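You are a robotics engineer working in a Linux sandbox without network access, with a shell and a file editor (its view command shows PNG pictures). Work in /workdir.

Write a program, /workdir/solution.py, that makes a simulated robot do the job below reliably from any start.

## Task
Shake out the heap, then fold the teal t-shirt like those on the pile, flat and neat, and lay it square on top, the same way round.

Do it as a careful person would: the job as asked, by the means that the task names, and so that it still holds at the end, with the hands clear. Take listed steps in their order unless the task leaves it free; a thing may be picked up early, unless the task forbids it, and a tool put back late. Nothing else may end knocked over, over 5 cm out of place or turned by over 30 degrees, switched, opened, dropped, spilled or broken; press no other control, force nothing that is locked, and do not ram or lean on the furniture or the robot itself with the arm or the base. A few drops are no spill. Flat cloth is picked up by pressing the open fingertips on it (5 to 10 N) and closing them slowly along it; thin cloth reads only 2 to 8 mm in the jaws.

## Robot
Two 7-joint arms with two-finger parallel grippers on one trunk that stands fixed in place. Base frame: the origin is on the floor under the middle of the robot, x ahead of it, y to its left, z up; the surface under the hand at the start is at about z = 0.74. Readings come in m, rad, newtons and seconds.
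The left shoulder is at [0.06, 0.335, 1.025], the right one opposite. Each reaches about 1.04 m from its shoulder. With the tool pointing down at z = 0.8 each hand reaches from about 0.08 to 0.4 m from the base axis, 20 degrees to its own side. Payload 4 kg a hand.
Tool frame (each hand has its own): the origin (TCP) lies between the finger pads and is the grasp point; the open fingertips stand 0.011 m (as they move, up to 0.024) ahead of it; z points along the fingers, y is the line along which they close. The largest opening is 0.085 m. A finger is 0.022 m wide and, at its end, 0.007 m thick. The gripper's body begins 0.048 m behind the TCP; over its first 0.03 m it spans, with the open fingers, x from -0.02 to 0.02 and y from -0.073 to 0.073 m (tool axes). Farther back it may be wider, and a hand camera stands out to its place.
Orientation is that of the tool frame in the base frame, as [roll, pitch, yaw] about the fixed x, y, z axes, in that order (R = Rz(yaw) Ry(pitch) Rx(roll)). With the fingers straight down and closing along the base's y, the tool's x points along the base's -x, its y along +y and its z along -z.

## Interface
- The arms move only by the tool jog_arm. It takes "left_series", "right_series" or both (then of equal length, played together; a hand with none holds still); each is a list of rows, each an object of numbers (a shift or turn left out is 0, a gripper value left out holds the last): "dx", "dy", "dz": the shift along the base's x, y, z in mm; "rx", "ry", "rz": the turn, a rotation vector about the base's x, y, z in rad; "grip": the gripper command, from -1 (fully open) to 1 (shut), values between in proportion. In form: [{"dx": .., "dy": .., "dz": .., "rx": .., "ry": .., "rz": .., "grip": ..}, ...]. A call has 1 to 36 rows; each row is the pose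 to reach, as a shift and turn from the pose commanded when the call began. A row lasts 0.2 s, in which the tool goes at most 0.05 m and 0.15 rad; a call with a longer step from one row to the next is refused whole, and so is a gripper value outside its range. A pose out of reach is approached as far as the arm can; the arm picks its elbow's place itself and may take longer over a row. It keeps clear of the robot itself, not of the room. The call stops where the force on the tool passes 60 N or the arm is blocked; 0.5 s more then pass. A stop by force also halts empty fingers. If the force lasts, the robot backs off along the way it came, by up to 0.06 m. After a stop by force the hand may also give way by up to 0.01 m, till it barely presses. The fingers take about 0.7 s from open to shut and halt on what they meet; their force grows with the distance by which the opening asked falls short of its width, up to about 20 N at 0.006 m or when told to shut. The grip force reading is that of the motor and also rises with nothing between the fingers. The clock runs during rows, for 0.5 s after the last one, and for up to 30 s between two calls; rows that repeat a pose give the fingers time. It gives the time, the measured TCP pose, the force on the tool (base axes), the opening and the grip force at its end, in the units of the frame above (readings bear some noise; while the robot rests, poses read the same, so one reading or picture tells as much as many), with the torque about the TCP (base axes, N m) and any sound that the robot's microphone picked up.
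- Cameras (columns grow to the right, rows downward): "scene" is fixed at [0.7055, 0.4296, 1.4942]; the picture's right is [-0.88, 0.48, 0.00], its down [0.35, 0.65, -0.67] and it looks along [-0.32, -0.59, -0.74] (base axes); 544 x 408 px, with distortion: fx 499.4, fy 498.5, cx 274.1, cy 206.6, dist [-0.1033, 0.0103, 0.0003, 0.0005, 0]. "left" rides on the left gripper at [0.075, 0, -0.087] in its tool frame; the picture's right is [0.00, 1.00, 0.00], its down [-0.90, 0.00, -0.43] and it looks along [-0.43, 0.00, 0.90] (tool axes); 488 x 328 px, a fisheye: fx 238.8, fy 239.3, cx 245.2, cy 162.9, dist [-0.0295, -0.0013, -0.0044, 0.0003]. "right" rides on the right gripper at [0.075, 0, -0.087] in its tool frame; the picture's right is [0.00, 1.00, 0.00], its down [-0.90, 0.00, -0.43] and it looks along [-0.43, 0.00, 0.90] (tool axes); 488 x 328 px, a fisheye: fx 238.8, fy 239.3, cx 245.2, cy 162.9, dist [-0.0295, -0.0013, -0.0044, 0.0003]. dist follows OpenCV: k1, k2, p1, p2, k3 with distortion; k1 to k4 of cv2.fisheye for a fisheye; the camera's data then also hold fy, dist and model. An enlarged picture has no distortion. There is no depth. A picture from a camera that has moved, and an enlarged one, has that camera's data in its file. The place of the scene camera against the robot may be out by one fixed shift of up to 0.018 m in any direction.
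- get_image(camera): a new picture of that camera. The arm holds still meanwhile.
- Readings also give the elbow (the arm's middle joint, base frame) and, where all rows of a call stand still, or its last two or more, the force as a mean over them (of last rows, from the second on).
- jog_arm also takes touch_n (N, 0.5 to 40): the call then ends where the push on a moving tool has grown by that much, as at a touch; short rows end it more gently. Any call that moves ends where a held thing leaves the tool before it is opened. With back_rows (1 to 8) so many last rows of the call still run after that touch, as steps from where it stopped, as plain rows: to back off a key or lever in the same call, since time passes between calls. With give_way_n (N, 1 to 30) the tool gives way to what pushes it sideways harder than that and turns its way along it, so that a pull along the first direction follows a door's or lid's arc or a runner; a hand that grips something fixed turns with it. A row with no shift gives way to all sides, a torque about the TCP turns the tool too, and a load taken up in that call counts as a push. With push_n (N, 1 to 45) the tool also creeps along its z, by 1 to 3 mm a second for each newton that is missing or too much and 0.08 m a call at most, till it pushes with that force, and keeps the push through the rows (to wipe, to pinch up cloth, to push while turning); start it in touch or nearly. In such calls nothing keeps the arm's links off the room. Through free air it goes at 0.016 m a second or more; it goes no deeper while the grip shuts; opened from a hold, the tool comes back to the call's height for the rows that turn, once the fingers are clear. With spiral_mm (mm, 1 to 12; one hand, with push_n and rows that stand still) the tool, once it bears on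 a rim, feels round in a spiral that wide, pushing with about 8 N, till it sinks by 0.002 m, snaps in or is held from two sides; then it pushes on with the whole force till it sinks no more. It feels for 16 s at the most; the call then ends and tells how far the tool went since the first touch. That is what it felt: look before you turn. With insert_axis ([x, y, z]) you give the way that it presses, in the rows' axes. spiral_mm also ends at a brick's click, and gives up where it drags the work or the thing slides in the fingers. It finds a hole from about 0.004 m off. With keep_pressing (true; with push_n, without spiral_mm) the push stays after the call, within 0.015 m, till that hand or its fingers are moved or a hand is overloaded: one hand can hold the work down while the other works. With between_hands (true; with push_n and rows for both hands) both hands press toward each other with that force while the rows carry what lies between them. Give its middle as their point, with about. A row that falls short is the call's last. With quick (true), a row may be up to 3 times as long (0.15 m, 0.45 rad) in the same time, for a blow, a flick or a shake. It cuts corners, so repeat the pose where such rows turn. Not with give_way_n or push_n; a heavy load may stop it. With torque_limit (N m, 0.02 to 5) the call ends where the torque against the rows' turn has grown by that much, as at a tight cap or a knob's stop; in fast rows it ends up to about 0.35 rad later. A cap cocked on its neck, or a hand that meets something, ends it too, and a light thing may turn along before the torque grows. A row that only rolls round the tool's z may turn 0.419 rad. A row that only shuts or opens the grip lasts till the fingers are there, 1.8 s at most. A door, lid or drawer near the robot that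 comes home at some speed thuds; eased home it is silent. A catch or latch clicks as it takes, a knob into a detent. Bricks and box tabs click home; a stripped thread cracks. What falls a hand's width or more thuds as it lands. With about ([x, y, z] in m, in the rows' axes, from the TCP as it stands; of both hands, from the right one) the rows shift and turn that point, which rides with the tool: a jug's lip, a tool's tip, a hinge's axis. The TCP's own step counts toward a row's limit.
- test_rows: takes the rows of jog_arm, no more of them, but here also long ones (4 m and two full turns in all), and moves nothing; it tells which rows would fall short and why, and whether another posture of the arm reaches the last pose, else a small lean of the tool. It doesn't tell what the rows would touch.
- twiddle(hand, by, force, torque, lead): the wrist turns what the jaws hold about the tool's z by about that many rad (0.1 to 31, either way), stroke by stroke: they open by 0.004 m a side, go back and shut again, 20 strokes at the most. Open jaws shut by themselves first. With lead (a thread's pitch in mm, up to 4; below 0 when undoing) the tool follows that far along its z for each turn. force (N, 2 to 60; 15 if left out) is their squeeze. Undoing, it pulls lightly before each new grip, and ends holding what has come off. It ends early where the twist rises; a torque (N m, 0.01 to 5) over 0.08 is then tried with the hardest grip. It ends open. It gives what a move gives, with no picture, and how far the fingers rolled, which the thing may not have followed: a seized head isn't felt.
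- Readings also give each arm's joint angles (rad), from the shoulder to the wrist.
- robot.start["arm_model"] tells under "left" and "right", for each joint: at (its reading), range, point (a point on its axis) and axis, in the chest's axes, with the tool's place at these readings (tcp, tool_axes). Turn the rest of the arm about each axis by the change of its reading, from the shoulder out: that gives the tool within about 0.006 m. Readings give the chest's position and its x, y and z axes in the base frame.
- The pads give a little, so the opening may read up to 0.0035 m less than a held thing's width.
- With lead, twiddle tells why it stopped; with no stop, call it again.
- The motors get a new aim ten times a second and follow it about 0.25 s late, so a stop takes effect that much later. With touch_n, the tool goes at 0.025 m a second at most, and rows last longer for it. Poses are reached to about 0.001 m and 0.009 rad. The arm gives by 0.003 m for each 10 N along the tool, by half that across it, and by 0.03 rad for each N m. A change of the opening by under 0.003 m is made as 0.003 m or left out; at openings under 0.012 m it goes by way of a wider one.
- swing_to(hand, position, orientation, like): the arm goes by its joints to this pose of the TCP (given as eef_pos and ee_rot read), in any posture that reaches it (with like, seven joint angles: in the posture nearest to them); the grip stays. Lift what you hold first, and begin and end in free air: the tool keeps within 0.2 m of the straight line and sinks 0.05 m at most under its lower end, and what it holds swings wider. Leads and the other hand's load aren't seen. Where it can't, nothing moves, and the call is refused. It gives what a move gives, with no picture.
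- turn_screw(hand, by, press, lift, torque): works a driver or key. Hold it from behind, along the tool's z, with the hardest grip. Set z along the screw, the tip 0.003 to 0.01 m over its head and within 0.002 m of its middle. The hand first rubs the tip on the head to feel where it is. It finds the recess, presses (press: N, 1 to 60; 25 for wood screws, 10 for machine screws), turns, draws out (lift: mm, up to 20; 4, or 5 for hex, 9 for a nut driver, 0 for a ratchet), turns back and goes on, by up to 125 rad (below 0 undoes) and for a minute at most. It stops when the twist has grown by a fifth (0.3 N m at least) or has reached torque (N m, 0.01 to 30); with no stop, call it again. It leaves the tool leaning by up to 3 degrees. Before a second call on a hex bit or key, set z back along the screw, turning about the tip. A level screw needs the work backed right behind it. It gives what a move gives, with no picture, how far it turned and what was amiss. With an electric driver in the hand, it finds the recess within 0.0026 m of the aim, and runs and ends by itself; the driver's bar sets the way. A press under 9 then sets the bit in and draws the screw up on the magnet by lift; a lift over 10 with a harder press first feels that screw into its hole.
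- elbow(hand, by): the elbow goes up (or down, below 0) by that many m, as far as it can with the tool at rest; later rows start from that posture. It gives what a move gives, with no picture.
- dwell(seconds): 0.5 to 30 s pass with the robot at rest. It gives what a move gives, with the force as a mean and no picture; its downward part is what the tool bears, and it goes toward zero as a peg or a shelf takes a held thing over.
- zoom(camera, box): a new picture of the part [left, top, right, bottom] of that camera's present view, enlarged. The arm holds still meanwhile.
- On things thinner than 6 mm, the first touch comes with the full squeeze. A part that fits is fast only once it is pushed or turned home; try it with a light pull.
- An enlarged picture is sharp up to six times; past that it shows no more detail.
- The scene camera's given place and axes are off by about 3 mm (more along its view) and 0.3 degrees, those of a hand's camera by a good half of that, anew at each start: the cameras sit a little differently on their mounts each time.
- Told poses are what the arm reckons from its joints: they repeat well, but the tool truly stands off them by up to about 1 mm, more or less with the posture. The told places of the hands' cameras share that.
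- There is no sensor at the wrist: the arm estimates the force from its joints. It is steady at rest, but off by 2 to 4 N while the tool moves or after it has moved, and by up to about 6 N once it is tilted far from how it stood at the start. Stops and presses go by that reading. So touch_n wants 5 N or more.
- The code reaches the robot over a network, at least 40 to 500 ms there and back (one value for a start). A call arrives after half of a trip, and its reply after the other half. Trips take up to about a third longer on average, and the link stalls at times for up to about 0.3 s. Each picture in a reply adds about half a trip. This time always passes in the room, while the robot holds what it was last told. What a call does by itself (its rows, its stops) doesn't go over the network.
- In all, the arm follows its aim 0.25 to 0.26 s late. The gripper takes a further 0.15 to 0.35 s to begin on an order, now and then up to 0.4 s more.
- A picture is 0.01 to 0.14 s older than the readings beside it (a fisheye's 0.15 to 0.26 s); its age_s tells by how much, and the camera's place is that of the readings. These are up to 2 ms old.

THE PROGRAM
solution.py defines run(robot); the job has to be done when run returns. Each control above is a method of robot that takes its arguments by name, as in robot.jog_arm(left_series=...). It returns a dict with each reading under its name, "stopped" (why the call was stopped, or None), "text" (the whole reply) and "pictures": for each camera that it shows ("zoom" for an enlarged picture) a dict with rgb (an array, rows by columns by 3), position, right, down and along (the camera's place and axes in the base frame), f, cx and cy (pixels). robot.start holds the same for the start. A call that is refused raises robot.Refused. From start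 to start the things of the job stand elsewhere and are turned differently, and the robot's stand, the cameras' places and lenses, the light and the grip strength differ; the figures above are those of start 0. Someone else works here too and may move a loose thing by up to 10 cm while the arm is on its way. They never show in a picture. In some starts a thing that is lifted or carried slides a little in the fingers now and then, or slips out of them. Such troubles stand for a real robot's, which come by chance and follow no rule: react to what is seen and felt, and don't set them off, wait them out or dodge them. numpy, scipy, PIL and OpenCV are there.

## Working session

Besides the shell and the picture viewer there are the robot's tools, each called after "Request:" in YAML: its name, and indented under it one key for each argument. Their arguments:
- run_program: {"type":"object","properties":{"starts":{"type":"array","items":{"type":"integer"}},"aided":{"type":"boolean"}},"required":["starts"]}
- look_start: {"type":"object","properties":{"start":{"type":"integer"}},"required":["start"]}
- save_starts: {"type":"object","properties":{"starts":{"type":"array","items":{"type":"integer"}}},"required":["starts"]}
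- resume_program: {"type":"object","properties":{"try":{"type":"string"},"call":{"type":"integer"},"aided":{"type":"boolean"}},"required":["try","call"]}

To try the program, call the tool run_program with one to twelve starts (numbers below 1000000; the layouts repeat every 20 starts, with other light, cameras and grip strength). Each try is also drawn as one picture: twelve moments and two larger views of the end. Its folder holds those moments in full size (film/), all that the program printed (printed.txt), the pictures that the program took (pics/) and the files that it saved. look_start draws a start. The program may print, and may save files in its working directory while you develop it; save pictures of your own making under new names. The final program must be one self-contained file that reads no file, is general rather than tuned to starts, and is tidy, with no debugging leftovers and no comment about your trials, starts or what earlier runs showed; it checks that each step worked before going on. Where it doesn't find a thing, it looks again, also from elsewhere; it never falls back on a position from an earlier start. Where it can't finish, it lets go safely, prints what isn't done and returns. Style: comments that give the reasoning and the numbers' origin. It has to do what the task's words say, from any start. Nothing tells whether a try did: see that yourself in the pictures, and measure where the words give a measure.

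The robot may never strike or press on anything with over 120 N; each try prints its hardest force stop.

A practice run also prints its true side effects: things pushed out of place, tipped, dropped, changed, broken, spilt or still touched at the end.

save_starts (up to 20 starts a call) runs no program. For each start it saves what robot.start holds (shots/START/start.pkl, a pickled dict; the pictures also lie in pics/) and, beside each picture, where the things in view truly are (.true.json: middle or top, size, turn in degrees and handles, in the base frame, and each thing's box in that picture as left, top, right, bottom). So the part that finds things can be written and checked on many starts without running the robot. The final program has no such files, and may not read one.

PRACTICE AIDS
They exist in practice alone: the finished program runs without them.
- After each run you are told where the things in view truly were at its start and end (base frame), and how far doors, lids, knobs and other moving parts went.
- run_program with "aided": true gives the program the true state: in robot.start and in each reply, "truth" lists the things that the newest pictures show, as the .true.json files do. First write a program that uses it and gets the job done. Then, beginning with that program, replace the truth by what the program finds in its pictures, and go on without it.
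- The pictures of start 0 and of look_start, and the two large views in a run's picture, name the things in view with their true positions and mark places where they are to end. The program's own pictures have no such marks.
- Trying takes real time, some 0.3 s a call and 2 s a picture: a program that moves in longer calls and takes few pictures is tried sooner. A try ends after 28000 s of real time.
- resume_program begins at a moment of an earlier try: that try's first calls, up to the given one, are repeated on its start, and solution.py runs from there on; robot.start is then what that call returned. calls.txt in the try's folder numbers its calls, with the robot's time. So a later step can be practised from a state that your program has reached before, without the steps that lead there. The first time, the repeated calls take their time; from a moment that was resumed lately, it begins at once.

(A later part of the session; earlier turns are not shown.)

```bash
cd /workdir; ls runs/010_start10 runs/010_start10/film; cat runs/010_start10/printed.txt; cat dev/e5.py; cat dev/e7.py; cat dev/e4.py
```

```text
runs/010_start10:
calls.txt
film
film.png
look005.png
look015.png
look025.png
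look035.png
look047.png
pic003.npz
pic004.npz
pic013.npz
pic014.npz
pic018.npz
pic023.npz
pic024.npz
pic028.npz
pic033.npz
pic034.npz
pic038.npz
pic040.npz
pic045.npz
pic046.npz
pics
printed.txt
solution.py
truth003.json
truth004.json
truth013.json
truth014.json
truth018.json
truth023.json
truth024.json
truth028.json
truth033.json
truth034.json
truth038.json
truth040.json
truth045.json
truth046.json

runs/010_start10/film:
00_45s.png
01_67s.png
02_73s.png
03_88s.png
04_103s.png
05_114s.png
06_121s.png
07_132s.png
08_141s.png
09_164s.png
10_170s.png
11_190s.png
1 clear(1) t=50/0  l[361,139,1349,0,28] w85 F1 q-0.1 r[360,-179,1350,0,27] w85 F-1 q-1.6
2 swing t=55/3  l[361,139,1349,0,28] w85 F2 q-0.1 r[360,-180,1350,0,27] w85 F-1 q-0.1
frame [ 0.738 -0.121] [-0.954  0.301] 0.391
6 pinch(19) t=67/56  l[769,90,746,-10,20] w4 F3 q0.1 r[668,-320,746,-1,20] w3 F2 q-0.1
7 lift(10) t=70/77  l[821,131,1448,-20,80] w4 F2 q-0.2 r[820,-250,1449,20,80] w3 F-1 q-0.5
8 stretch(33) t=73/92 row 12 (right hand): touch as was as l[819,168,1448,-21,80] w4 F0 q-0.4 r[819,-287,1448,21,80] w3 F-1 q-0.6
span 0.455
9 lay(34) t=81/140 row 32 (right hand): the force on th l[261,160,752,-20,-18] w14 F1 q0.1 r[261,-290,752,20,-18] w15 F-2 q-0.1
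     ['stops so far: 1, the hardest at 60 N']
10 clear(6) t=84/150  l[450,159,1052,-10,20] w85 F-1 q-0.6 r[449,-290,1050,10,20] w85 F-0 q-0.7
     ['stops so far: 1, the hardest at 60 N']
11 swing t=88/154  l[360,140,1350,0,27] w85 F-1 q0.0 r[449,-290,1050,10,20] w85 F-0 q-0.7
     ['stops so far: 1, the hardest at 60 N']
12 swing t=91/156  l[360,140,1350,0,27] w85 F-1 q0.0 r[360,-180,1350,0,27] w85 F-2 q-0.2
     ['stops so far: 1, the hardest at 60 N']
13 left TRUE [[278,171,746],[274,-284,745],[731,-319,741],[705,187,663],[837,-56,742]] 0.84 0.773
frame [ 0.276 -0.056] [1.    0.001] 0.577
16 pinch(20) t=103/237  l[817,-190,750,-19,43] w4 F3 q0.6 r[247,-191,747,0,-15] w4 F12 q0.2
     ['stops so far: 1, the hardest at 60 N']
17 raise(12) t=106/273  l[826,-1,984,-19,43] w4 F0 q0.1 r[237,-3,983,0,-15] w3 F-2 q0.5
     ['stops so far: 1, the hardest at 60 N']
18 scene TRUE [[282,168,746],[286,-42,945],[727,-39,781],[704,185,663],[838,16,841]] 0.39 0.996
19 fold(16) t=111/310  l[827,-177,751,-19,43] w30 F3 q0.5 r[237,-177,751,0,-15] w30 F-0 q0.2
     ['stops so far: 1, the hardest at 60 N']
20 clear(7) t=114/321  l[700,4,1101,-20,40] w85 F2 q0.1 r[401,-291,1000,0,0] w85 F-1 q-0.2
     ['stops so far: 1, the hardest at 60 N']
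21 swing t=118/326  l[360,140,1350,0,27] w85 F-0 q0.1 r[401,-291,1000,0,0] w85 F-0 q-0.2
     ['stops so far: 1, the hardest at 60 N']
22 swing t=121/329  l[360,140,1350,0,27] w85 F1 q0.1 r[359,-180,1351,0,27] w85 F-1 q-0.1
     ['stops so far: 1, the hardest at 60 N']
23 left TRUE [[282,168,746],[299,-221,755],[728,-69,745],[705,185,663],[840,-56,742]] 0.68 0.776
26 pinch(20) t=128/368  l[248,78,747,0,-15] w4 F10 q0.4 r[823,79,748,7,32] w4 F1 q0.5
     ['stops so far: 1, the hardest at 60 N']
27 raise(12) t=132/390  l[240,-111,982,0,-15] w4 F-1 q0.7 r[830,-110,983,7,32] w4 F-2 q0.1
     ['stops so far: 1, the hardest at 60 N']
28 scene TRUE [[287,-76,915],[300,-221,754],[727,-69,746],[724,-80,769],[842,-125,861]] 0.22 0.997
29 fold(16) t=137/420  l[239,65,751,0,-16] w30 F1 q0.4 r[830,65,751,7,32] w30 F0 q0.4
     ['stops so far: 1, the hardest at 60 N']
30 clear(6) t=141/433  l[400,179,1000,0,0] w85 F1 q-0.1 r[700,-60,1100,7,40] w85 F-1 q0.1
     ['stops so far: 1, the hardest at 60 N']
31 swing t=144/436  l[360,140,1350,0,27] w85 F0 q0.2 r[700,-60,1100,7,40] w85 F-0 q0.1
     ['stops so far: 1, the hardest at 60 N']
32 swing t=147/439  l[360,140,1350,0,27] w85 F1 q0.2 r[360,-179,1351,0,27] w85 F-0 q-0.1
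     ['stops so far: 1, the hardest at 60 N']
33 left TRUE [[301,76,742],[300,-221,753],[727,-70,745],[723,-87,745],[839,-37,742]] 0.51 0.785
36 pinch(19) t=160/509  l[512,47,750,-80,30] w3 F2 q-0.1 r[513,-153,745,-85,0] w4 F3 q0.1
     ['stops so far: 1, the hardest at 60 N']
37 lift(14) t=164/538  l[552,51,1150,-65,30] w3 F0 q-0.1 r[551,-157,1150,-25,1] w4 F-2 q0.1
     ['stops so far: 1, the hardest at 60 N']
38 scene TRUE [[500,119,828],[525,-241,840],[551,-176,872],[555,20,862],[554,-39,827]] 0.11 1.165
39 carry(23) t=170/587  l[650,-548,1157,-55,96] w3 F1 q1.0 r[629,-755,1158,-35,27] w4 F-1 q-0.8
     ['stops so far: 1, the hardest at 60 N']
40 scene TRUE [[585,-560,825],[570,-808,853],[642,-787,887],[667,-560,856],[655,-636,847]] 0.11 1.177
41 place(27) t=177/665  l[303,-511,799,-76,33] w35 F1 q1.4 r[282,-719,797,-75,10] w35 F-0 q-1.3
     ['stops so far: 1, the hardest at 60 N']
42 clear(9) t=181/677  l[500,0,1100,-40,40] w85 F2 q1.2 r[499,-550,1100,-20,30] w85 F0 q-1.4
     ['stops so far: 1, the hardest at 60 N']
43 swing t=186/682  l[360,140,1350,0,27] w85 F1 q0.1 r[499,-549,1100,-20,30] w85 F0 q-1.4
     ['stops so far: 1, the hardest at 60 N']
44 swing t=190/686  l[360,140,1350,0,27] w85 F2 q0.1 r[360,-180,1351,0,27] w85 F-1 q-0.1
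     ['stops so far: 1, the hardest at 60 N']
45 left TRUE [[576,-563,791],[529,-787,760],[521,-811,789],[588,-512,788],[607,-634,781]] 0.34 0.819
def span(g): return np.linalg.norm(g.pos(L)-g.pos(R))
def stretch(g,f=6,most=.16):
    d=(g.pos(L)-g.pos(R))/span(g)
    g.go({h:dict(P=g.pos(h)+d*most*SIDE[h]) for h in HANDS},step=.005,touch_n=f,tag='stretch')
    print('span %.3f'%span(g)); return span(g)
VIEW={L:at([.36,.14],1.35,0,27,.085),R:at([.36,-.18],1.35,0,27,.085)}
PARK={h:at([.4,.42*SIDE[h]-.05],1.2,-20*SIDE[h],30,.085) for h in HANDS}
def deg(d): return np.degrees(np.arctan2(d[1],d[0]))
def heading(h,xy,d):
    r=radial(h,xy); off=(deg(d)-r+90)%180-90
    far=np.linalg.norm(xy-SHOULDER[h][:2]); lim=np.interp(far,[.33,.4,.68,.76,.9],[20,90,90,40,15])
    return r+np.clip(off,-lim,lim)
def corner(m,p,depth=.02):
    P=points(m); d=norm(P[np.linalg.norm(P-p,axis=1)<.045].mean(0)-p); return p+d*depth,d
def spot(h,m,p,depth=.02):
    q,d=corner(m,p,depth); return q,heading(h,q,d),0
class Job:
    def __init__(s,g): s.g=g
    def look(s,*via,hull=False,first=False):
        g=s.g; g.fast(*via,VIEW,tag='view'); s.cams=[g.pic(h) for h in HANDS]
        if first: s.pile=Pile(*min(find_prints(ortho(s.cams[1],TZ+.04)),key=lambda p:p[0][1]))
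        else:
            g.r.zoom(camera='right',box=[120,10,370,260])
        m=cloth_mask(s.cams,s.pile,hull=hull); im=ortho(s.cams[1],TZ+.004)
        cv2.polylines(im,[to_px(outline(m)).round().astype(np.int32)],True,(255,0,0)); s.im=im; s.mark([])
        return m
    def mark(s,ps):
        for p in ps: cv2.circle(s.im,tuple(to_px(p).astype(int).tolist()),5,(255,255,0),2)
        cv2.imwrite('look%03d.png'%s.g.n,s.im[...,::-1])
    def streak(s,h,via,shake):
        g=s.g; o=OTHER[h]; far,near={R:([.76,-.02],[.33,-.24]),L:([.72,-.15],[.3,.08])}[h]; far=np.array(far); hd=radial(h,far)
        g.fast(*via,{h:at(far-[.08,0],1.2,hd,45),o:PARK[o]},{h:at(far,1.53,hd,85)},*[{h:at(far-[dx,0],1.53+dz),'step':.14} for dx,dz in[(.1,-.05),(0,.03),(.1,-.05),(0,.0)][:4*shake]],dict(n=2),
            {h:at(near,.93,radial(h,near),10),'step':.075},{o:VIEW[o]},tag='streak')
        cam=g.pic(o); m=cloth_mask([cam],s.pile); s.im=ortho(cam,TZ+.004)
        c=outline(m); u=norm(far-near); c=c[(c[:,1]<.18)]; k=np.argmax(np.linalg.norm(c-near,axis=1)*((c-near)@u>0)); d=np.linalg.norm(c[k]-near); print('streak %.2f'%d)
        sp=spot(o,m,c[k]); s.mark([sp[0]]); g.pinch({o:sp}); return d
    def open_up(s,m):
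        g=s.g; c=outline(m); k=np.argmax(np.linalg.norm(c-points(m).mean(0),axis=1)); h=R
        sp=spot(h,m,c[k],.025); s.mark([sp[0]]); g.pinch({h:sp},via=[{h:at(sp[0],1.0,sp[1],0,.045)}]); via=[g.up(.12,[h])]
        for i in range(3):
            d=s.streak(h,via,i==0)
            if d>.4 or i==2: return
            via=[g.opened([h],.06),g.up(.15)]; h=OTHER[h]
    def lay(s,exact=None,y=-.08):
        g=s.g; d=min(span(g),exact or .45)
        g.fast(g.up(.1),pair(.62,1.15,d,y,tilt=35),pair(.72,1.44,d,y,tilt=70),tag='lift')
        d=stretch(g)-.012
        legs=[dict(pair(.72+dx,1.44+dz,d,y,tilt=70),step=.14) for dx,dz in [(-.08,.03),(.04,-.03),(-.08,.03),(.04,0)]]
        legs+=[pair(.92,1.42,d,y,tilt=85),dict(n=2),dict(pair(.36,.84,d,y,tilt=10),step=.065)]
        legs+=[dict(pair(.265,TZ+.012,min(d,.46),y,tilt=-15,inw=20),step=.04)]
        g.fast(*legs,*g.unpinch(),tag='lay')
        s.ends=[g.pos(h)[:2] for h in HANDS]
    def truth(s): return np.array(s.g.tee['own_corners']+[s.g.tee['neck']])
    def unfold(s):
        g=s.g; m=s.look(hull=True,first=True); s.open_up(m); s.lay(); shoulders=0
        for i in range(4):
            m=s.look(g.up(.1)); c=outline(m); T=s.truth(); n=len(c)
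            if g.tee['lies_open']>.8 and shoulders: return True
            if i==3 or time.time()-g.t0>1500: return False
            k=np.argmin(np.linalg.norm(c-T[4,:2],axis=1))
            if np.linalg.norm(c[k]-T[4,:2])<.03 and T[4,2]<.76 and np.linalg.norm(c[(k+25)%n]-c[k-25])>.11:
                ps=[c[(k+62)%n],c[k-62]]; shoulders=1; print('SHOULDERS')
            else:
                shoulders=0; a,b=[c[np.argmin(np.linalg.norm(c-e-[-.02,.03*SIDE[h]],axis=1))] for e,h in zip(s.ends,HANDS)]; print('GENERIC')
                cc=c[c[:,0]>max(a[0],b[0])+.17] if (c[:,0]>max(a[0],b[0])+.17).any() else c
                ps=max([(e,cc[np.argmax(np.linalg.norm(cc-e,axis=1))]) for e in(a,b)],key=lambda p:np.linalg.norm(p[0]-p[1]))
            ps=sorted(ps,key=lambda p:-p[1]); sp={h:spot(h,m,p,.018) for h,p in zip(HANDS,ps)}; s.mark([v[0] for v in sp.values()])
            g.pinch(sp); s.lay(.3 if shoulders else None,y=-.06)
    def side_fold(s,side,T0):
        g=s.g; T=s.truth()[:,:2]; o=T0[:2,:2].mean(0); ax=norm(o-T0[4,:2]); out=across(ax)*SIDE[side]; near=OTHER[side]
        hem=max(T[:2],key=lambda p:p@out)-ax*.025-out*.018; cuff=max(T[2:4],key=lambda p:p@out)-out*.022+ax*.008
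        if cuff[1]>.17: cuff=cuff+np.array([-.7,-1])*(cuff[1]-.17)
        sp={side:(hem,radial(side,hem)*.7,25),near:(cuff,80*SIDE[side],35)}
        s.mark([hem,cuff]); g.pinch(sp,w=.04,via=[{side:at([.62,hem[1]+.05*SIDE[side]],1.15,None,40),near:at([.42,-.08-.1*SIDE[side]],.95,50*SIDE[side],35)}])
        r={h:(sp[h][0]-o)@out-.135 for h in HANDS}
        legs=[{h:at(sp[h][0]-out*r[h]*u,TZ+.018+r[h]*v) for h in HANDS} for u,v in[(.05,.15),(.5,.6),(1,.8),(1.5,.55),(1.95,0)]]
        g.go(*legs,*g.unpinch(w=.03),step=.035,tag='fold'); g.pic('scene')
        return s.look(g.up(.08),{side:at([.62,hem[1]+.05*SIDE[side]],1.15,None,40),near:at([.42,-.08-.1*SIDE[side]],.95,50*SIDE[side],35)})
def run(robot):
    j=Job(Rig(robot))
    if j.unfold():
        T=j.truth(); j.side_fold(R,T); j.side_fold(L,T)
def span(g): return np.linalg.norm(g.pos(L)-g.pos(R))
def stretch(g,f=6,most=.16):
    d=(g.pos(L)-g.pos(R))/span(g)
    g.go({h:dict(P=g.pos(h)+d*most*SIDE[h]) for h in HANDS},step=.005,touch_n=f,tag='stretch')
    print('span %.3f'%span(g)); return span(g)
VIEW={L:at([.36,.14],1.35,0,27,.085),R:at([.36,-.18],1.35,0,27,.085)}
HOME=[0,0,-.85,.9,.35,1.9,-.65]
WINGS=[-.45,1.1,-1.6,1.2,1.3,1.3,-1.]
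PARK={h:at([.62,.55*SIDE[h]],1.15,0,35,.085) for h in HANDS}
def deg(d): return np.degrees(np.arctan2(d[1],d[0]))
def heading(h,xy,d):
    r=radial(h,xy); off=(deg(d)-r+90)%180-90
    far=np.linalg.norm(xy-SHOULDER[h][:2]); lim=np.interp(far,[.33,.4,.68,.76,.9],[20,90,90,40,15])
    return r+np.clip(off,-lim,lim)
def corner(m,p,depth=.02):
    P=points(m); d=norm(P[np.linalg.norm(P-p,axis=1)<.045].mean(0)-p); return p+d*depth,d
def spot(h,m,p,depth=.02):
    q,d=corner(m,p,depth); return q,heading(h,q,d),0
class Job:
    def __init__(s,g): s.g=g; s.pile=None
    def home(s,*via):
        g=s.g; g.fast(*via,{h:dict(w=.085) for h in HANDS},tag='clear')
        for h in HANDS:
            if np.linalg.norm(g.pos(h)-VIEW[h]['P'])>.02 or abs(g.last[h+'_joint angles'][0])>.5: g.swing(h,VIEW[h],HOME)
    def look(s,*via,hull=False,zoom=True):
        s.home(*via); g=s.g
        s.cams=[g.pic(h) for h in HANDS]
        if s.pile is None: s.pile=Pile(*min(find_prints(ortho(s.cams[1],TZ+.04)),key=lambda p:p[0][1]))
        if zoom: g.r.zoom(camera='right',box=[100,10,340,250]); g.n+=1
        m=cloth_mask(s.cams,s.pile,hull=hull); s.im=ortho(s.cams[1],TZ+.004); s.mark([])
        return m
    def mark(s,ps):
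        for p in ps: cv2.circle(s.im,tuple(to_px(p).astype(int).tolist()),5,(255,255,0),1)
        cv2.imwrite('look%03d.png'%s.g.n,s.im[...,::-1])
    def truth(s): return np.array(s.g.tee['own_corners']+[s.g.tee['neck']])[:,:2]
    def hold_hem(s,a,b,u):
        g=s.g; a,b=sorted([a,b],key=lambda p:-p[1]); e=norm(a-b)
        sp={h:(p+.02*u-.022*e*SIDE[h],radial(h,p)*.6,20) for h,p in zip(HANDS,(a,b))}; s.mark([v[0] for v in sp.values()])
        for h in HANDS: g.swing(h,at([.72,-.065+.22*SIDE[h]],1.05,0,30),WINGS)
        g.pinch(sp); d=min(span(g),.38)
        g.fast(g.up(.1),pair(.8,1.15,d,-.06,tilt=50),pair(.82,1.45,d,-.06,tilt=80),tag='lift')
        return stretch(g)-.01
    def shake(s,d,y): return [dict(pair(.82+dx,1.45+dz,d,y,tilt=80),step=.14) for dx,dz in [(-.06,.03),(.05,-.03),(-.06,.03),(.03,0)]]
    def lay_away(s,d,y=-.065):
        g=s.g
        g.fast(*s.shake(d,y),dict(pair(.36,1.43,d,y,72,60),step=.07),pair(.31,1.43,d,y,72,62),dict(n=1),tag='carry'); g.pic('scene')
        end={h:at([.945,y+SIDE[h]*d/2],TZ+.012,-8*SIDE[h],40) for h in HANDS}
        g.fast(dict(pair(.32,1.385,d,y,70,62),step=.04),dict(pair(.62,1.085,d,y,50,42),step=.06),dict({h:dict(v,P=v['P']+[-.06,0,.05]) for h,v in end.items()},step=.06),dict(end,step=.035),*g.unpinch(),tag='lay')
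        return s.look(g.up(.08),pair(.8,1.,.45,y,40,10))
    def frame(s):
        T=s.truth(); s.o=T[:2].mean(0); s.u=norm(T[4]-s.o); s.len=np.linalg.norm(T[4]-s.o)+.016; s.hem=sorted(T[:2],key=lambda p:-p[1])
        print('frame',s.o.round(3),s.u.round(3),round(s.len,3))
    def side_fold(s,side,m):
        g=s.g; near=OTHER[side]; out=-across(s.u)*SIDE[side]; P=points(m)-s.o; a,b=P@s.u,P@out
        def edge(t,most): return min(most,b[abs(a-t)<.012].max())
        sp={}
        for h,t,most in((side,.035,.25),(near,s.len-.085,.212)):
            sp[h]=s.o+s.u*t+out*(edge(t,most)-.016)
        r={h:(sp[h]-s.o)@out-.134 for h in HANDS}; print('flap',r)
        s.mark(sp.values()); hd=80*SIDE[side]
        via={side:at([.7,sp[side][1]+.05*SIDE[side]],1.15,0,50),near:at([.42,-.08-.1*SIDE[side]],.98,50*SIDE[side],35)}
        g.pinch({side:(sp[side],radial(side,sp[side]),25),near:(sp[near],hd,20)},w=.04,via=[via])
        legs=[{h:at(sp[h]-out*r[h]*u,TZ+.014+v,None,None if h==side else t) for h in HANDS} for u,v,t in[(.15,.04,20),(.7,.15,20),(.7,.15,20),(.85,.085,30),(1.5,.045,45),(1.96,0,50)]]
        g.go(*legs[:3],step=.03,tag='raise'); g.pic('scene')
        g.go(*legs[3:],*g.unpinch(w=.03),step=.025,tag='fold')
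        return s.look(g.up(.06),via)
def run(robot):
    j=Job(Rig(robot)); m=j.look(); T=j.truth(); j.frame()
    d=j.hold_hem(T[0],T[1],j.u); m=j.lay_away(d); j.frame()
    m=j.side_fold(R,m); m=j.side_fold(L,m)
def span(g): return np.linalg.norm(g.pos(L)-g.pos(R))
def stretch(g,f=6):
    d=(g.pos(L)-g.pos(R))/span(g)
    g.go({h:dict(P=g.pos(h)+d*.06*SIDE[h]) for h in HANDS},step=.005,touch_n=f,tag='stretch')
    print('span',span(g)); return span(g)
def view(g,*via):
    g.fast(*via,{L:at([.36,.14],1.35,0,27,.085),R:at([.36,-.18],1.35,0,27,.085)},tag='view')
    g.pic(L); g.pic(R); g.pic('scene'); return np.array(g.tee['own_corners'])
def run(robot):
    g=Rig(robot)
    g.pinch({L:([.745,.115],-15,0),R:([.765,-.288],5,0)})
    g.fast(g.up(.1),pair(.62,1.15,.39,tilt=30),pair(.42,1.44,.39,tilt=50),dict(n=2))
    d=stretch(g)-.012; g.pic('scene'); g.pic(L)
    g.fast(pair(.5,1.4,d,y=-.17,turn=-45),pair(.56,1.2,d,y=-.22,turn=-90,tilt=45),dict(pair(.56,.765,d,y=0.,turn=-90,tilt=20),step=.07),g.opened(),tag='swap')
    far,near=g.pos(L)[:2],g.pos(R)[:2]
    c=view(g,g.up(.15))
    c=c[:2,:2][np.argsort(c[:2,0])]
    g.pinch({L:(c[0]+[.025,-.025],-45,0),R:(c[1]+[-.025,-.025],20,0)})
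    d=span(g)-.01
    g.fast(g.up(.1),pair(.55,1.2,d,y=-.1,turn=45),pair(.45,1.46,d,y=-.04,tilt=50),dict(n=2))
    d=stretch(g)-.01; g.pic('scene')
    y=-.06
    g.fast(*[pair(.45+dx,1.46+dz,d,y=y,tilt=50) for dx,dz in [(.06,.04),(-.06,-.02),(.06,.04),(-.06,-.02),(-.1,-.02)]],step=.14,tag='shake')
    g.fast(pair(.27,1.42,d,y=y,tilt=50),dict(n=3),dict(pair(.72,.9,d,y=y,tilt=30,inw=10),step=.06),dict(pair(.88,.765,d,y=y,tilt=30,inw=10),step=.05),g.opened(),tag='lay')
    c=view(g,g.up(.12))
```

View /workdir/start0/pics/000_scene.png

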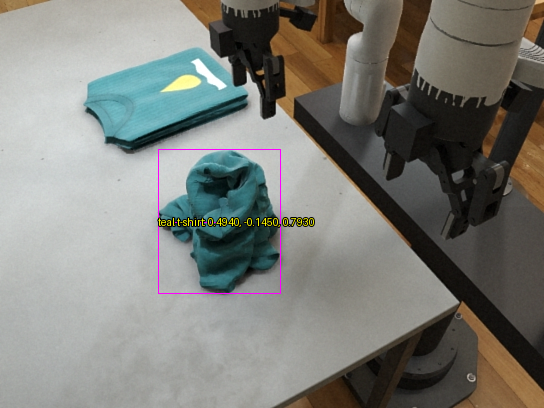

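View /workdir/runs/010_start10/film.png

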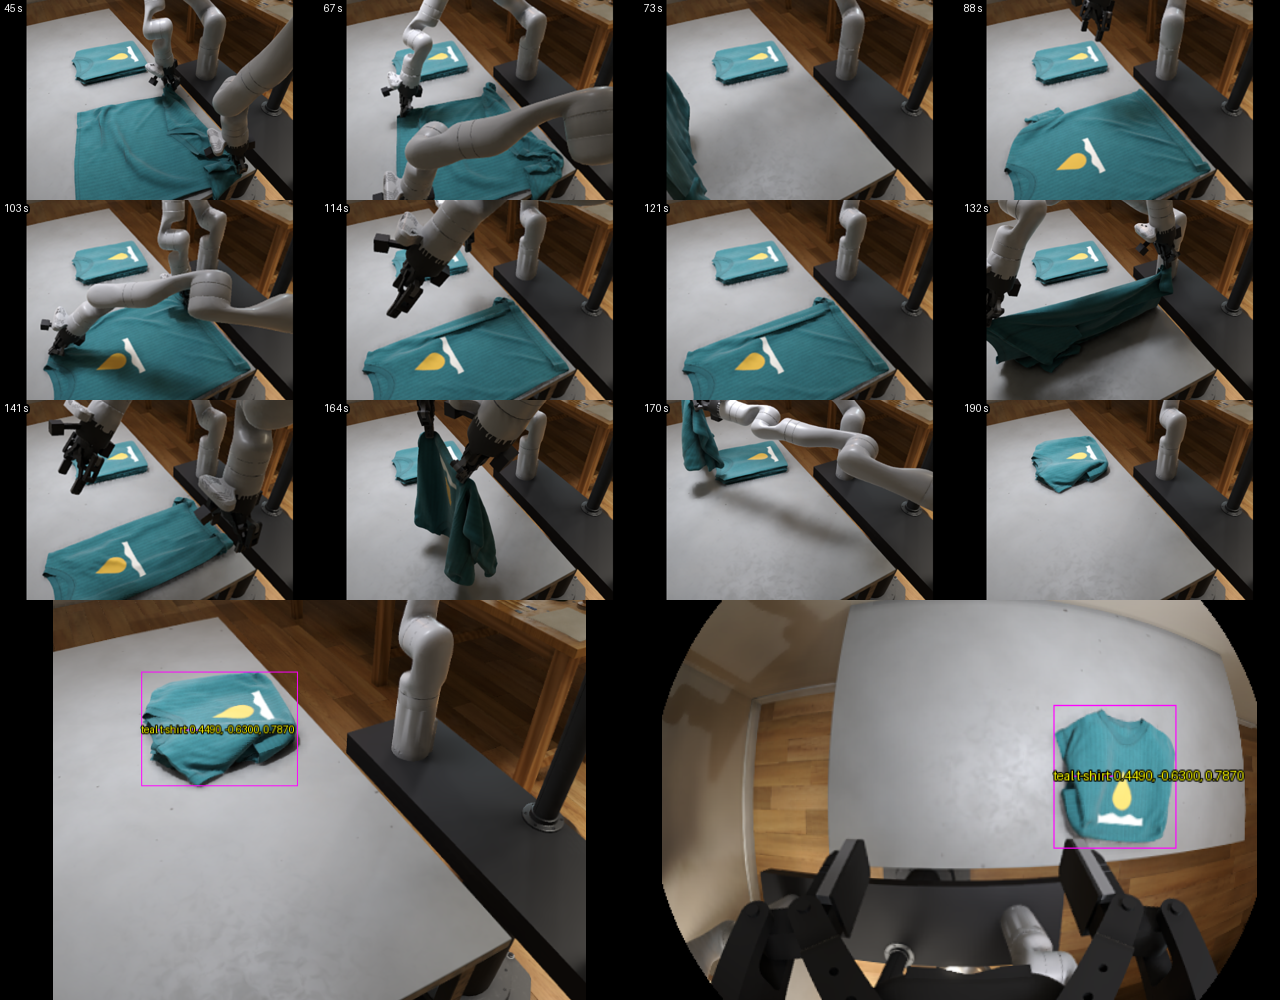

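```bash
cd /workdir; ls runs/010_start10/pics; cat dev/sheet.py; python3 dev/sheet.py 3 488 488 runs/010_start10/pics/*zoom*.png
```

```text
022_left.json
022_left.png
023_right.json
023_right.png
024_zoom.json
024_zoom.png
036_left.json
036_left.png
037_right.json
037_right.png
038_zoom.json
038_zoom.png
042_scene.json
042_scene.png
049_left.json
049_left.png
050_right.json
050_right.png
051_zoom.json
051_zoom.png
055_scene.json
055_scene.png
061_left.json
061_left.png
062_right.json
062_right.png
063_zoom.json
063_zoom.png
067_scene.json
067_scene.png
069_scene.json
069_scene.png
075_left.json
075_left.png
076_right.json
076_right.png
077_zoom.json
077_zoom.png
078_zoom.json
078_zoom.png
import sys,cv2,numpy as np,glob
def sheet(files,cols=4,w=488,h=340,out='/workdir/pics/t.png'):
    ims=[]
    for f in files:
        m=cv2.imread(f) if isinstance(f,str) else f[1][...,::-1].copy(); name=f if isinstance(f,str) else f[0]
        k=min(w/m.shape[1],h/m.shape[0]); m=cv2.resize(m,None,fx=k,fy=k,interpolation=cv2.INTER_AREA)[:h,:w]
        m=cv2.copyMakeBorder(m,0,h-m.shape[0],0,w-m.shape[1],0)
        cv2.putText(m,name.replace('runs/','').replace('pics/','').replace('.png','').replace('start','s')[-40:],(3,13),0,.45,(0,0,255),1); ims.append(m)
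    while len(ims)%cols: ims.append(ims[0]*0)
    cv2.imwrite(out,np.vstack([np.hstack(ims[i:i+cols]) for i in range(0,len(ims),cols)]))
if __name__=='__main__':
    sheet(sys.argv[4:],*map(int,sys.argv[1:4]))
```

```bash
cd /workdir; ls runs/009_start10/pics | grep png | tr '\n' ' '; python3 dev/sheet.py 3 488 420 $(ls runs/009_start10/pics/*zoom*.png | tail -3) $(ls runs/009_start10/pics/*scene*.png | tail -3); cat runs/009_start10/printed.txt | cut -c1-170; which gcc cc g++ clang tcc; python3 -c "import numba" ; pip list 2>/dev/null | head -30
```

```text
021_left.png 022_right.png 023_zoom.png 033_scene.png 040_left.png 041_right.png 042_zoom.png 046_scene.png 053_left.png 054_right.png 055_zoom.png 059_scene.png 066_left.png 067_right.png 068_zoom.png 1 clear(1) t=50/1  l[361,139,1349,0,28] w85 F1 q-0.1 r[360,-179,1350,0,27] w85 F-1 q-1.6
2 swing t=55/4  l[361,139,1349,0,28] w85 F2 q-0.1 r[360,-180,1350,0,27] w85 F-1 q-0.1
frame [ 0.738 -0.121] [-0.954  0.301] 0.391
6 swing t=59/10  l[720,155,1049,0,30] w85 F-1 q-0.2 r[360,-180,1350,0,27] w85 F-1 q-0.1
7 swing t=63/12  l[720,155,1050,0,30] w85 F0 q-0.2 r[720,-285,1050,0,30] w85 F-1 q-0.5
8 pinch(14) t=72/61  l[770,90,746,-11,20] w4 F3 q-0.0 r[669,-319,747,-1,20] w3 F2 q-0.6
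9 lift(10) t=76/82  l[821,130,1448,-20,80] w4 F1 q-0.3 r[820,-252,1447,20,80] w3 F-2 q-0.6
10 stretch(33) t=78/93 row 10 (right hand): touch as was as l[820,166,1449,-20,80] w4 F0 q-0.4 r[819,-286,1447,20,80] w3 F-2 q-0.6
span 0.452
11 carry(14) t=82/116  l[310,157,1430,-62,72] w3 F1 q-1.2 r[310,-286,1430,61,72] w2 F-0 q-1.4
12 scene TRUE [[324,145,1434],[332,-266,1427],[265,-295,875],[226,192,884],[197,-55,804]] 0.19 1.455
13 lay(23) t=89/157  l[946,158,753,-8,40] w46 F1 q-0.1 r[945,-287,751,8,40] w45 F-2 q-0.3
14 clear(5) t=92/161  l[800,160,999,-10,40] w85 F1 q-0.3 r[800,-291,1000,10,40] w85 F-1 q-0.6
15 swing t=96/165  l[360,140,1351,0,27] w85 F0 q0.0 r[800,-291,1000,10,40] w85 F-2 q-0.6
16 swing t=100/168  l[360,140,1350,0,27] w85 F1 q0.0 r[360,-180,1350,0,27] w85 F-1 q-0.2
17 left TRUE [[972,168,742],[963,-278,742],[428,-314,741],[401,203,749],[356,-59,742]] 0.86 0.788
frame [ 0.968 -0.055] [-1.    -0.007] 0.628
flap {'left': np.float64(0.06199999999999997), 'right': np.float64(0.08671038961507008)}
20 pinch(21) t=117/251  l[426,-255,746,-80,20] w4 F2 q0.7 r[934,-276,747,4,31] w3 F1 q0.0
21 raise(8) t=120/267  l[426,-211,901,-80,20] w4 F-2 q0.6 r[934,-216,901,4,36] w3 F-0 q0.1
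22 scene TRUE [[973,155,742],[951,-232,895],[399,-249,828],[407,204,749],[360,-62,746]] 0.73 0.919
23 fold(12) t=125/293  l[425,-133,755,-80,50] w30 F3 q0.1 r[932,-105,754,4,38] w30 F-0 q0.3
24 clear(8) t=128/302  l[420,20,979,-50,35] w85 F-1 q-0.1 r[700,-326,1149,0,50] w85 F-0 q-0.2
25 swing t=133/306  l[361,140,1351,0,27] w85 F-2 q0.2 r[700,-326,1149,0,50] w85 F-1 q-0.2
26 swing t=138/308  l[360,140,1350,0,27] w85 F0 q0.2 r[359,-180,1350,0,27] w85 F-0 q-0.1
27 left TRUE [[973,155,742],[944,-130,751],[403,-227,742],[407,204,749],[357,-60,742]] 0.67 0.787
flap {'left': np.float64(0.06930601952789811), 'right': np.float64(0.06199999999999997)}
30 pinch(21) t=151/365  l[930,148,748,-12,35] w3 F4 q0.1 r[426,138,746,80,20] w4 F2 q0.8
31 raise(7) t=154/384  l[932,100,902,-12,39] w3 F-0 q0.1 r[422,94,902,80,19] w4 F-2 q0.8
32 scene TRUE [[967,109,907],[941,-88,753],[418,-222,744],[450,151,777],[346,-41,756]] 0.53 0.918
33 fold(12) t=159/417  l[933,12,753,-12,44] w30 F2 q0.3 r[425,18,758,80,51] w30 F6 q-0.4
34 clear(8) t=162/427  l[700,198,1150,0,50] w85 F1 q-0.0 r[419,-182,976,50,34] w85 F-1 q-1.0
35 swing t=167/431  l[359,140,1350,0,27] w85 F2 q0.1 r[419,-181,976,50,34] w85 F-1 q-1.0
36 swing t=173/435  l[360,140,1350,0,27] w85 F0 q0.1 r[359,-180,1350,0,27] w85 F-1 q-0.1
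37 left TRUE [[969,28,765],[939,-87,753],[417,-222,744],[451,149,751],[352,-56,742]] 0.48 0.793which: no gcc in (/usr/local/sbin:/usr/local/bin:/usr/sbin:/usr/bin:/sbin:/bin)
which: no cc in (/usr/local/sbin:/usr/local/bin:/usr/sbin:/usr/bin:/sbin:/bin)
which: no g++ in (/usr/local/sbin:/usr/local/bin:/usr/sbin:/usr/bin:/sbin:/bin)
which: no clang in (/usr/local/sbin:/usr/local/bin:/usr/sbin:/usr/bin:/sbin:/bin)
which: no tcc in (/usr/local/sbin:/usr/local/bin:/usr/sbin:/usr/bin:/sbin:/bin)
Traceback (most recent call last):
  File "<string>", line 1, in <module>
    import numba
ModuleNotFoundError: No module named 'numba'
```

View /workdir/pics/t.png

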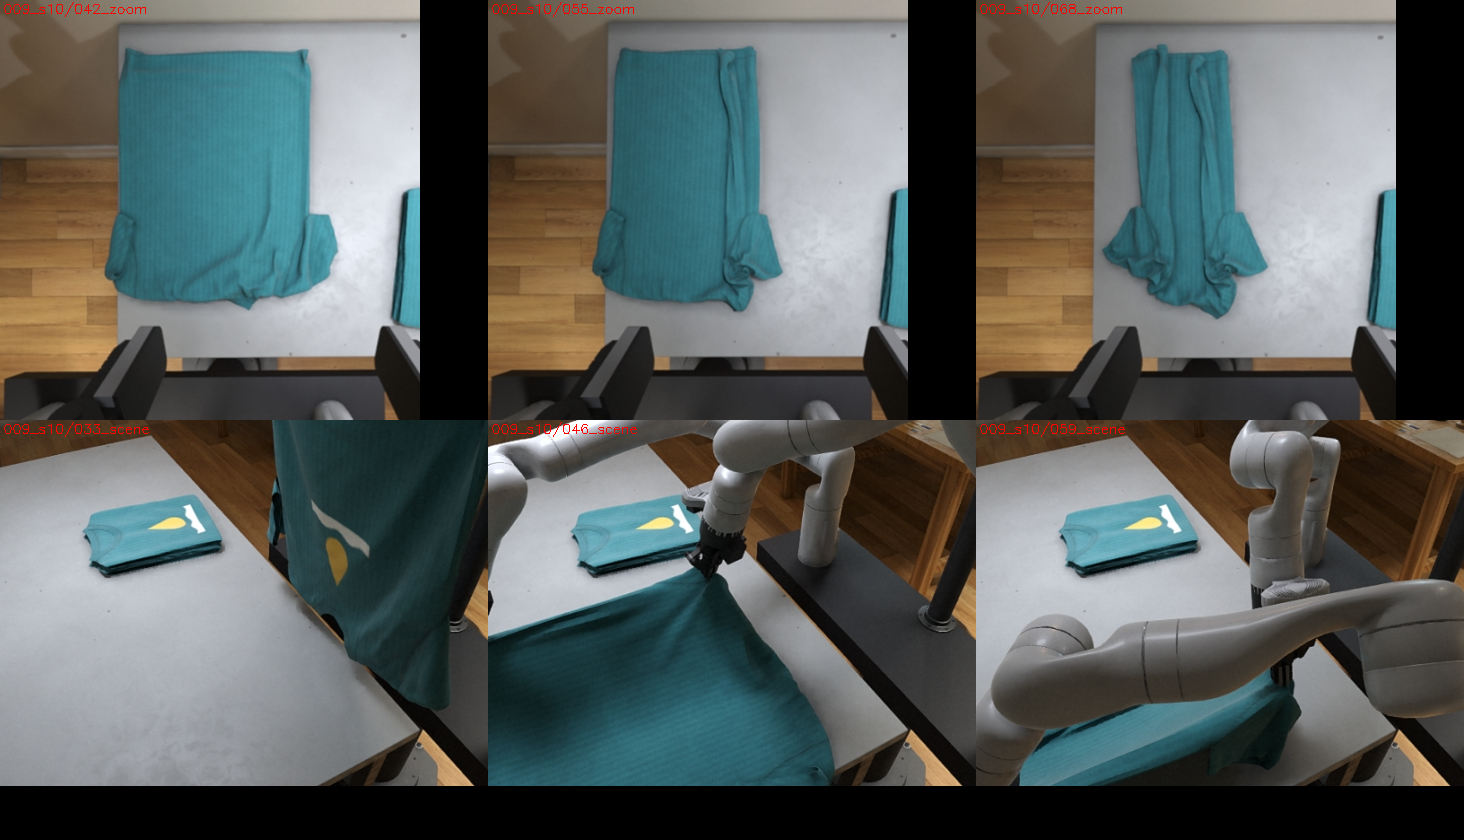

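```bash
cd /workdir; ls shots | tr '\n' ' '; ls shots/0/pics; python3 - <<'E'
import json,glob
for f in glob.glob('shots/0/pics/*.true.json')[:1]:
    print(open(f).read()[:1500])
E
cat dev/kin.py dev/fake.py dev/dry.py; cat runs/010_start10/calls.txt | tail -70 | cut -c1-60 | awk 'NR%1==0' | tr '\n' '|'
```

```text
0 1 10 11 12 13 14 15 16 17 18 19 2 3 4 5 6 7 8 9 000_left.json
000_left.png
000_left.true.json
000_right.json
000_right.png
000_right.true.json
000_scene.json
000_scene.png
000_scene.true.json
{"time_s": 0.0, "things": [{"name": "teal t-shirt", "centre": [0.494, -0.145, 0.793], "corners": [[0.438, -0.047, 0.753], [0.434, -0.24, 0.838], [0.599, -0.248, 0.757], [0.577, -0.042, 0.747]], "top_z": 0.902, "own_corners": [[0.574, -0.175, 0.742], [0.546, -0.16, 0.742], [0.591, -0.064, 0.751], [0.571, -0.097, 0.748]], "lies_open": 0.11, "neck": [0.465, -0.153, 0.836], "box": [158, 149, 280, 293]}]}
import numpy as np, pickle
from scipy.spatial.transform import Rotation as Rot
S=pickle.load(open('/workdir/shots/0/start.pkl','rb'))
K=[.015]
def tool(head,tilt,roll=0.):
    return Rot.from_euler('z',head)*Rot.from_euler('y',-tilt)*Rot.from_matrix(np.diag([1.,-1,-1]))*Rot.from_euler('z',roll)
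def fk(h,q,full=False):
    m=S['arm_model'][h]; R=np.eye(3); t=np.zeros(3); ax=[];pt=[]
    for i in range(7):
        a=np.array(m['axis'][i]);a/=np.linalg.norm(a); p=np.array(m['point'][i])
        ax.append(R@a); pt.append(R@p+t+[0,0,1.025])
        Q=Rot.from_rotvec(a*(q[i]-m['at'][i])).as_matrix()
        t=R@(p-Q@p)+t; R=R@Q
    P=R@m['tcp']+t+[0,0,1.025]; T=R@np.array(m['tool_axes']).T
    return (P,T,np.array(ax),np.array(pt)) if full else (P,T)
def track(h,q,P,R,it=50):
    q=np.array(q,float); lim=np.array(S['arm_model'][h]['range'])
    for _ in range(it):
        p,T,ax,pt=fk(h,q,True)
        e=np.r_[P-p,0.3*(R*Rot.from_matrix(T).inv()).as_rotvec()]
        if np.linalg.norm(e)<3e-4: break
        J=np.vstack([np.cross(ax,p-pt).T,0.3*ax.T])
        Ji=J.T@np.linalg.inv(J@J.T+1e-4*np.eye(6))
        dq=Ji@e
        if _==0: dq=dq+(np.eye(7)-Ji@J)@(np.array(S[h+'_joint angles'])-q)*K[0]
        q=np.clip(q+dq*min(1,.1/(abs(dq).max()+1e-9)),lim[:,0],lim[:,1])
    return q,np.linalg.norm(e)

def skeleton(h,q):
    p,T,ax,pt=fk(h,q,True); N=[pt[1],pt[3],pt[5],p-.06*T[:,2],p+.02*T[:,2]]; rs=[(.05,.05),(.05,.045),(.045,.05),(.04,.012)]
    P=[];r=[]
    for a,b,(r0,r1) in zip(N,N[1:],rs):
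        u=np.linspace(0,1,8); P+=list(a+u[:,None]*(b-a)); r+=list(r0+u*(r1-r0))
    P.append(p-.087*T[:,2]+.075*T[:,0]); r.append(.035)
    return np.array(P),np.array(r)
def gap(q):
    (A,ra),(B,rb)=[skeleton(h,q[h]) for h in('left','right')]
    return (np.linalg.norm(A[:,None]-B,axis=2)-ra[:,None]-rb).min()
"""Kinematics-only stand-in: catches code errors and unreachable rows before a real run."""
import sys,pickle,numpy as np,json
sys.path.insert(0,'/workdir/dev')
from kin import *
class Fake:
    class Refused(Exception): pass
    def __init__(s,start=0):
        s.start=pickle.load(open(f'/workdir/shots/{start}/start.pkl','rb')); s.start['truth']=json.load(open(f'/workdir/shots/{start}/pics/000_right.true.json'))['things']
        s.st=dict(s.start); s.q={h:np.array(s.st[h+'_joint angles']) for h in('left','right')}
    def out(s):
        for h in s.q:
            P,T=fk(h,s.q[h]); s.st[h+'_eef_pos']=P.tolist(); s.st[h+'_ee_rot']=Rot.from_matrix(T).as_euler('xyz').tolist(); s.st[h+'_joint angles']=s.q[h].tolist()
        s.st['text']=''; return dict(s.st)
    def jog_arm(s,left_series=None,right_series=None,quick=False,**kw):
        ser={h:r for h,r in(('left',left_series),('right',right_series)) if r}; n=len(left_series or right_series); assert n<=36 and all(len(r)==n for r in ser.values())
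        st={h:(np.array(s.st[h+'_eef_pos']),Rot.from_euler('xyz',s.st[h+'_ee_rot'])) for h in ser}; pv=dict(st); k=3 if quick else 1; g=9; Q1=[]; low=9
        for i in range(n):
            for h in ser:
                r=ser[h][i]; P,T=st[h]; pp,pr=pv[h]
                p=P+np.array([r.get(a,0) for a in('dx','dy','dz')])/1e3; Q=Rot.from_rotvec([r.get(a,0) for a in('rx','ry','rz')])*T
                assert np.linalg.norm(p-pp)<=.05*k and (Q*pr.inv()).magnitude()<=.15*k,(h,i,np.linalg.norm(p-pp),(Q*pr.inv()).magnitude())
                assert -1<=r.get('grip',0)<=1
                pv[h]=p,Q; s.q[h],e=track(h,s.q[h],p,Q)
                if e>.003: print('   SHORT',h,i,p.round(3),round(e,3),s.q[h].round(2))
                P,r=skeleton(h,s.q[h]); low=min(low,(P[:22,2]-r[:22]).min())
            g=min(g,gap(s.q)); Q1.append([s.q[h][0] for h in s.q])
            if kw.get('touch_n') and i>=3: break
        print('      gap %.2f low %.2f q1'%(g,low),np.min(Q1,0).round(1),np.max(Q1,0).round(1),'<<<<<<'*bool(g<.04 or low<.8 or np.abs(Q1).max()>2))
        s.st['clock']+=.6+.2*n
        return s.out()
    def swing_to(s,hand,position,orientation,like=None):
        s.q[hand],e=track(hand,like,np.array(position),Rot.from_euler('xyz',orientation),200); assert e<.003
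        return s.out()
    def get_image(s,camera):
        o=s.out(); return o
    def zoom(s,**k): return s.out()
import sys; sys.path.insert(0,'/workdir/dev')
import fake,numpy as np
ns={}; exec(open('/workdir/solution.py').read(),ns); globals().update(ns)
state=[0]
def flat(): return fill(np.array([[.24,.163],[.24,-.293],[.87,-.28],[.91,-.065],[.87,.15]]))
def look(s,*via,**k):
    s.home(*via); state[0]+=1; a=np.radians(float(sys.argv[3])); s.pile=Pile(np.array([float(sys.argv[1]),float(sys.argv[2])])-.055*unit(a),unit(a))
    return flat()
Job.look=look; Job.mark=lambda s,p:None; Rig.pic=lambda s,c:None
Job.truth=lambda s:np.array([[.8,.163],[.8,-.293],[0,0],[0,0],[.31,-.065]] if state[0]<2 else [[.24,.163],[.24,-.293],[0,0],[0,0],[.895,-.065]])
run(fake.Fake())
1 4.1 s jog_arm|2 4.2 s get_image|3 4.3 s get_image|4 11.2 s jog_arm|5 22.7 s jog_arm|6 22.7 s get_image|7 29.1 s jog_arm|8 32.4 s jog_arm|9 36.5 s jog_arm|10 45.3 s jog_arm|11 49.3 s jog_arm|12 50.1 s jog_arm|13 55.2 s swing_to|14 55.3 s get_image|15 55.5 s get_image|16 55.7 s zoom|17 66.9 s jog_arm|18 70.4 s jog_arm|19 73.3 s jog_arm|20 80.9 s jog_arm|21 84.5 s jog_arm|22 87.9 s swing_to|23 91.3 s swing_to|24 91.4 s get_image|25 91.5 s get_image|26 91.6 s zoom|27 102.7 s jog_arm|28 106.4 s jog_arm|29 106.5 s get_image|30 111.0 s jog_arm|31 114.1 s jog_arm|32 117.7 s swing_to|33 120.7 s swing_to|34 120.8 s get_image|35 120.9 s get_image|36 121.0 s zoom|37 128.4 s jog_arm|38 132.2 s jog_arm|39 132.3 s get_image|40 137.2 s jog_arm|41 141.1 s jog_arm|42 144.0 s swing_to|43 147.4 s swing_to|44 147.7 s get_image|45 147.8 s get_image|46 147.9 s zoom|47 160.2 s jog_arm|48 163.6 s jog_arm|49 163.7 s get_image|50 169.7 s jog_arm|51 169.7 s get_image|52 177.2 s jog_arm|53 180.9 s jog_arm|54 185.6 s swing_to|55 189.6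 s swing_to|56 189.7 s get_image|57 189.8 s get_image|58 189.9 s zoom|59 190.2 s zoom|
```

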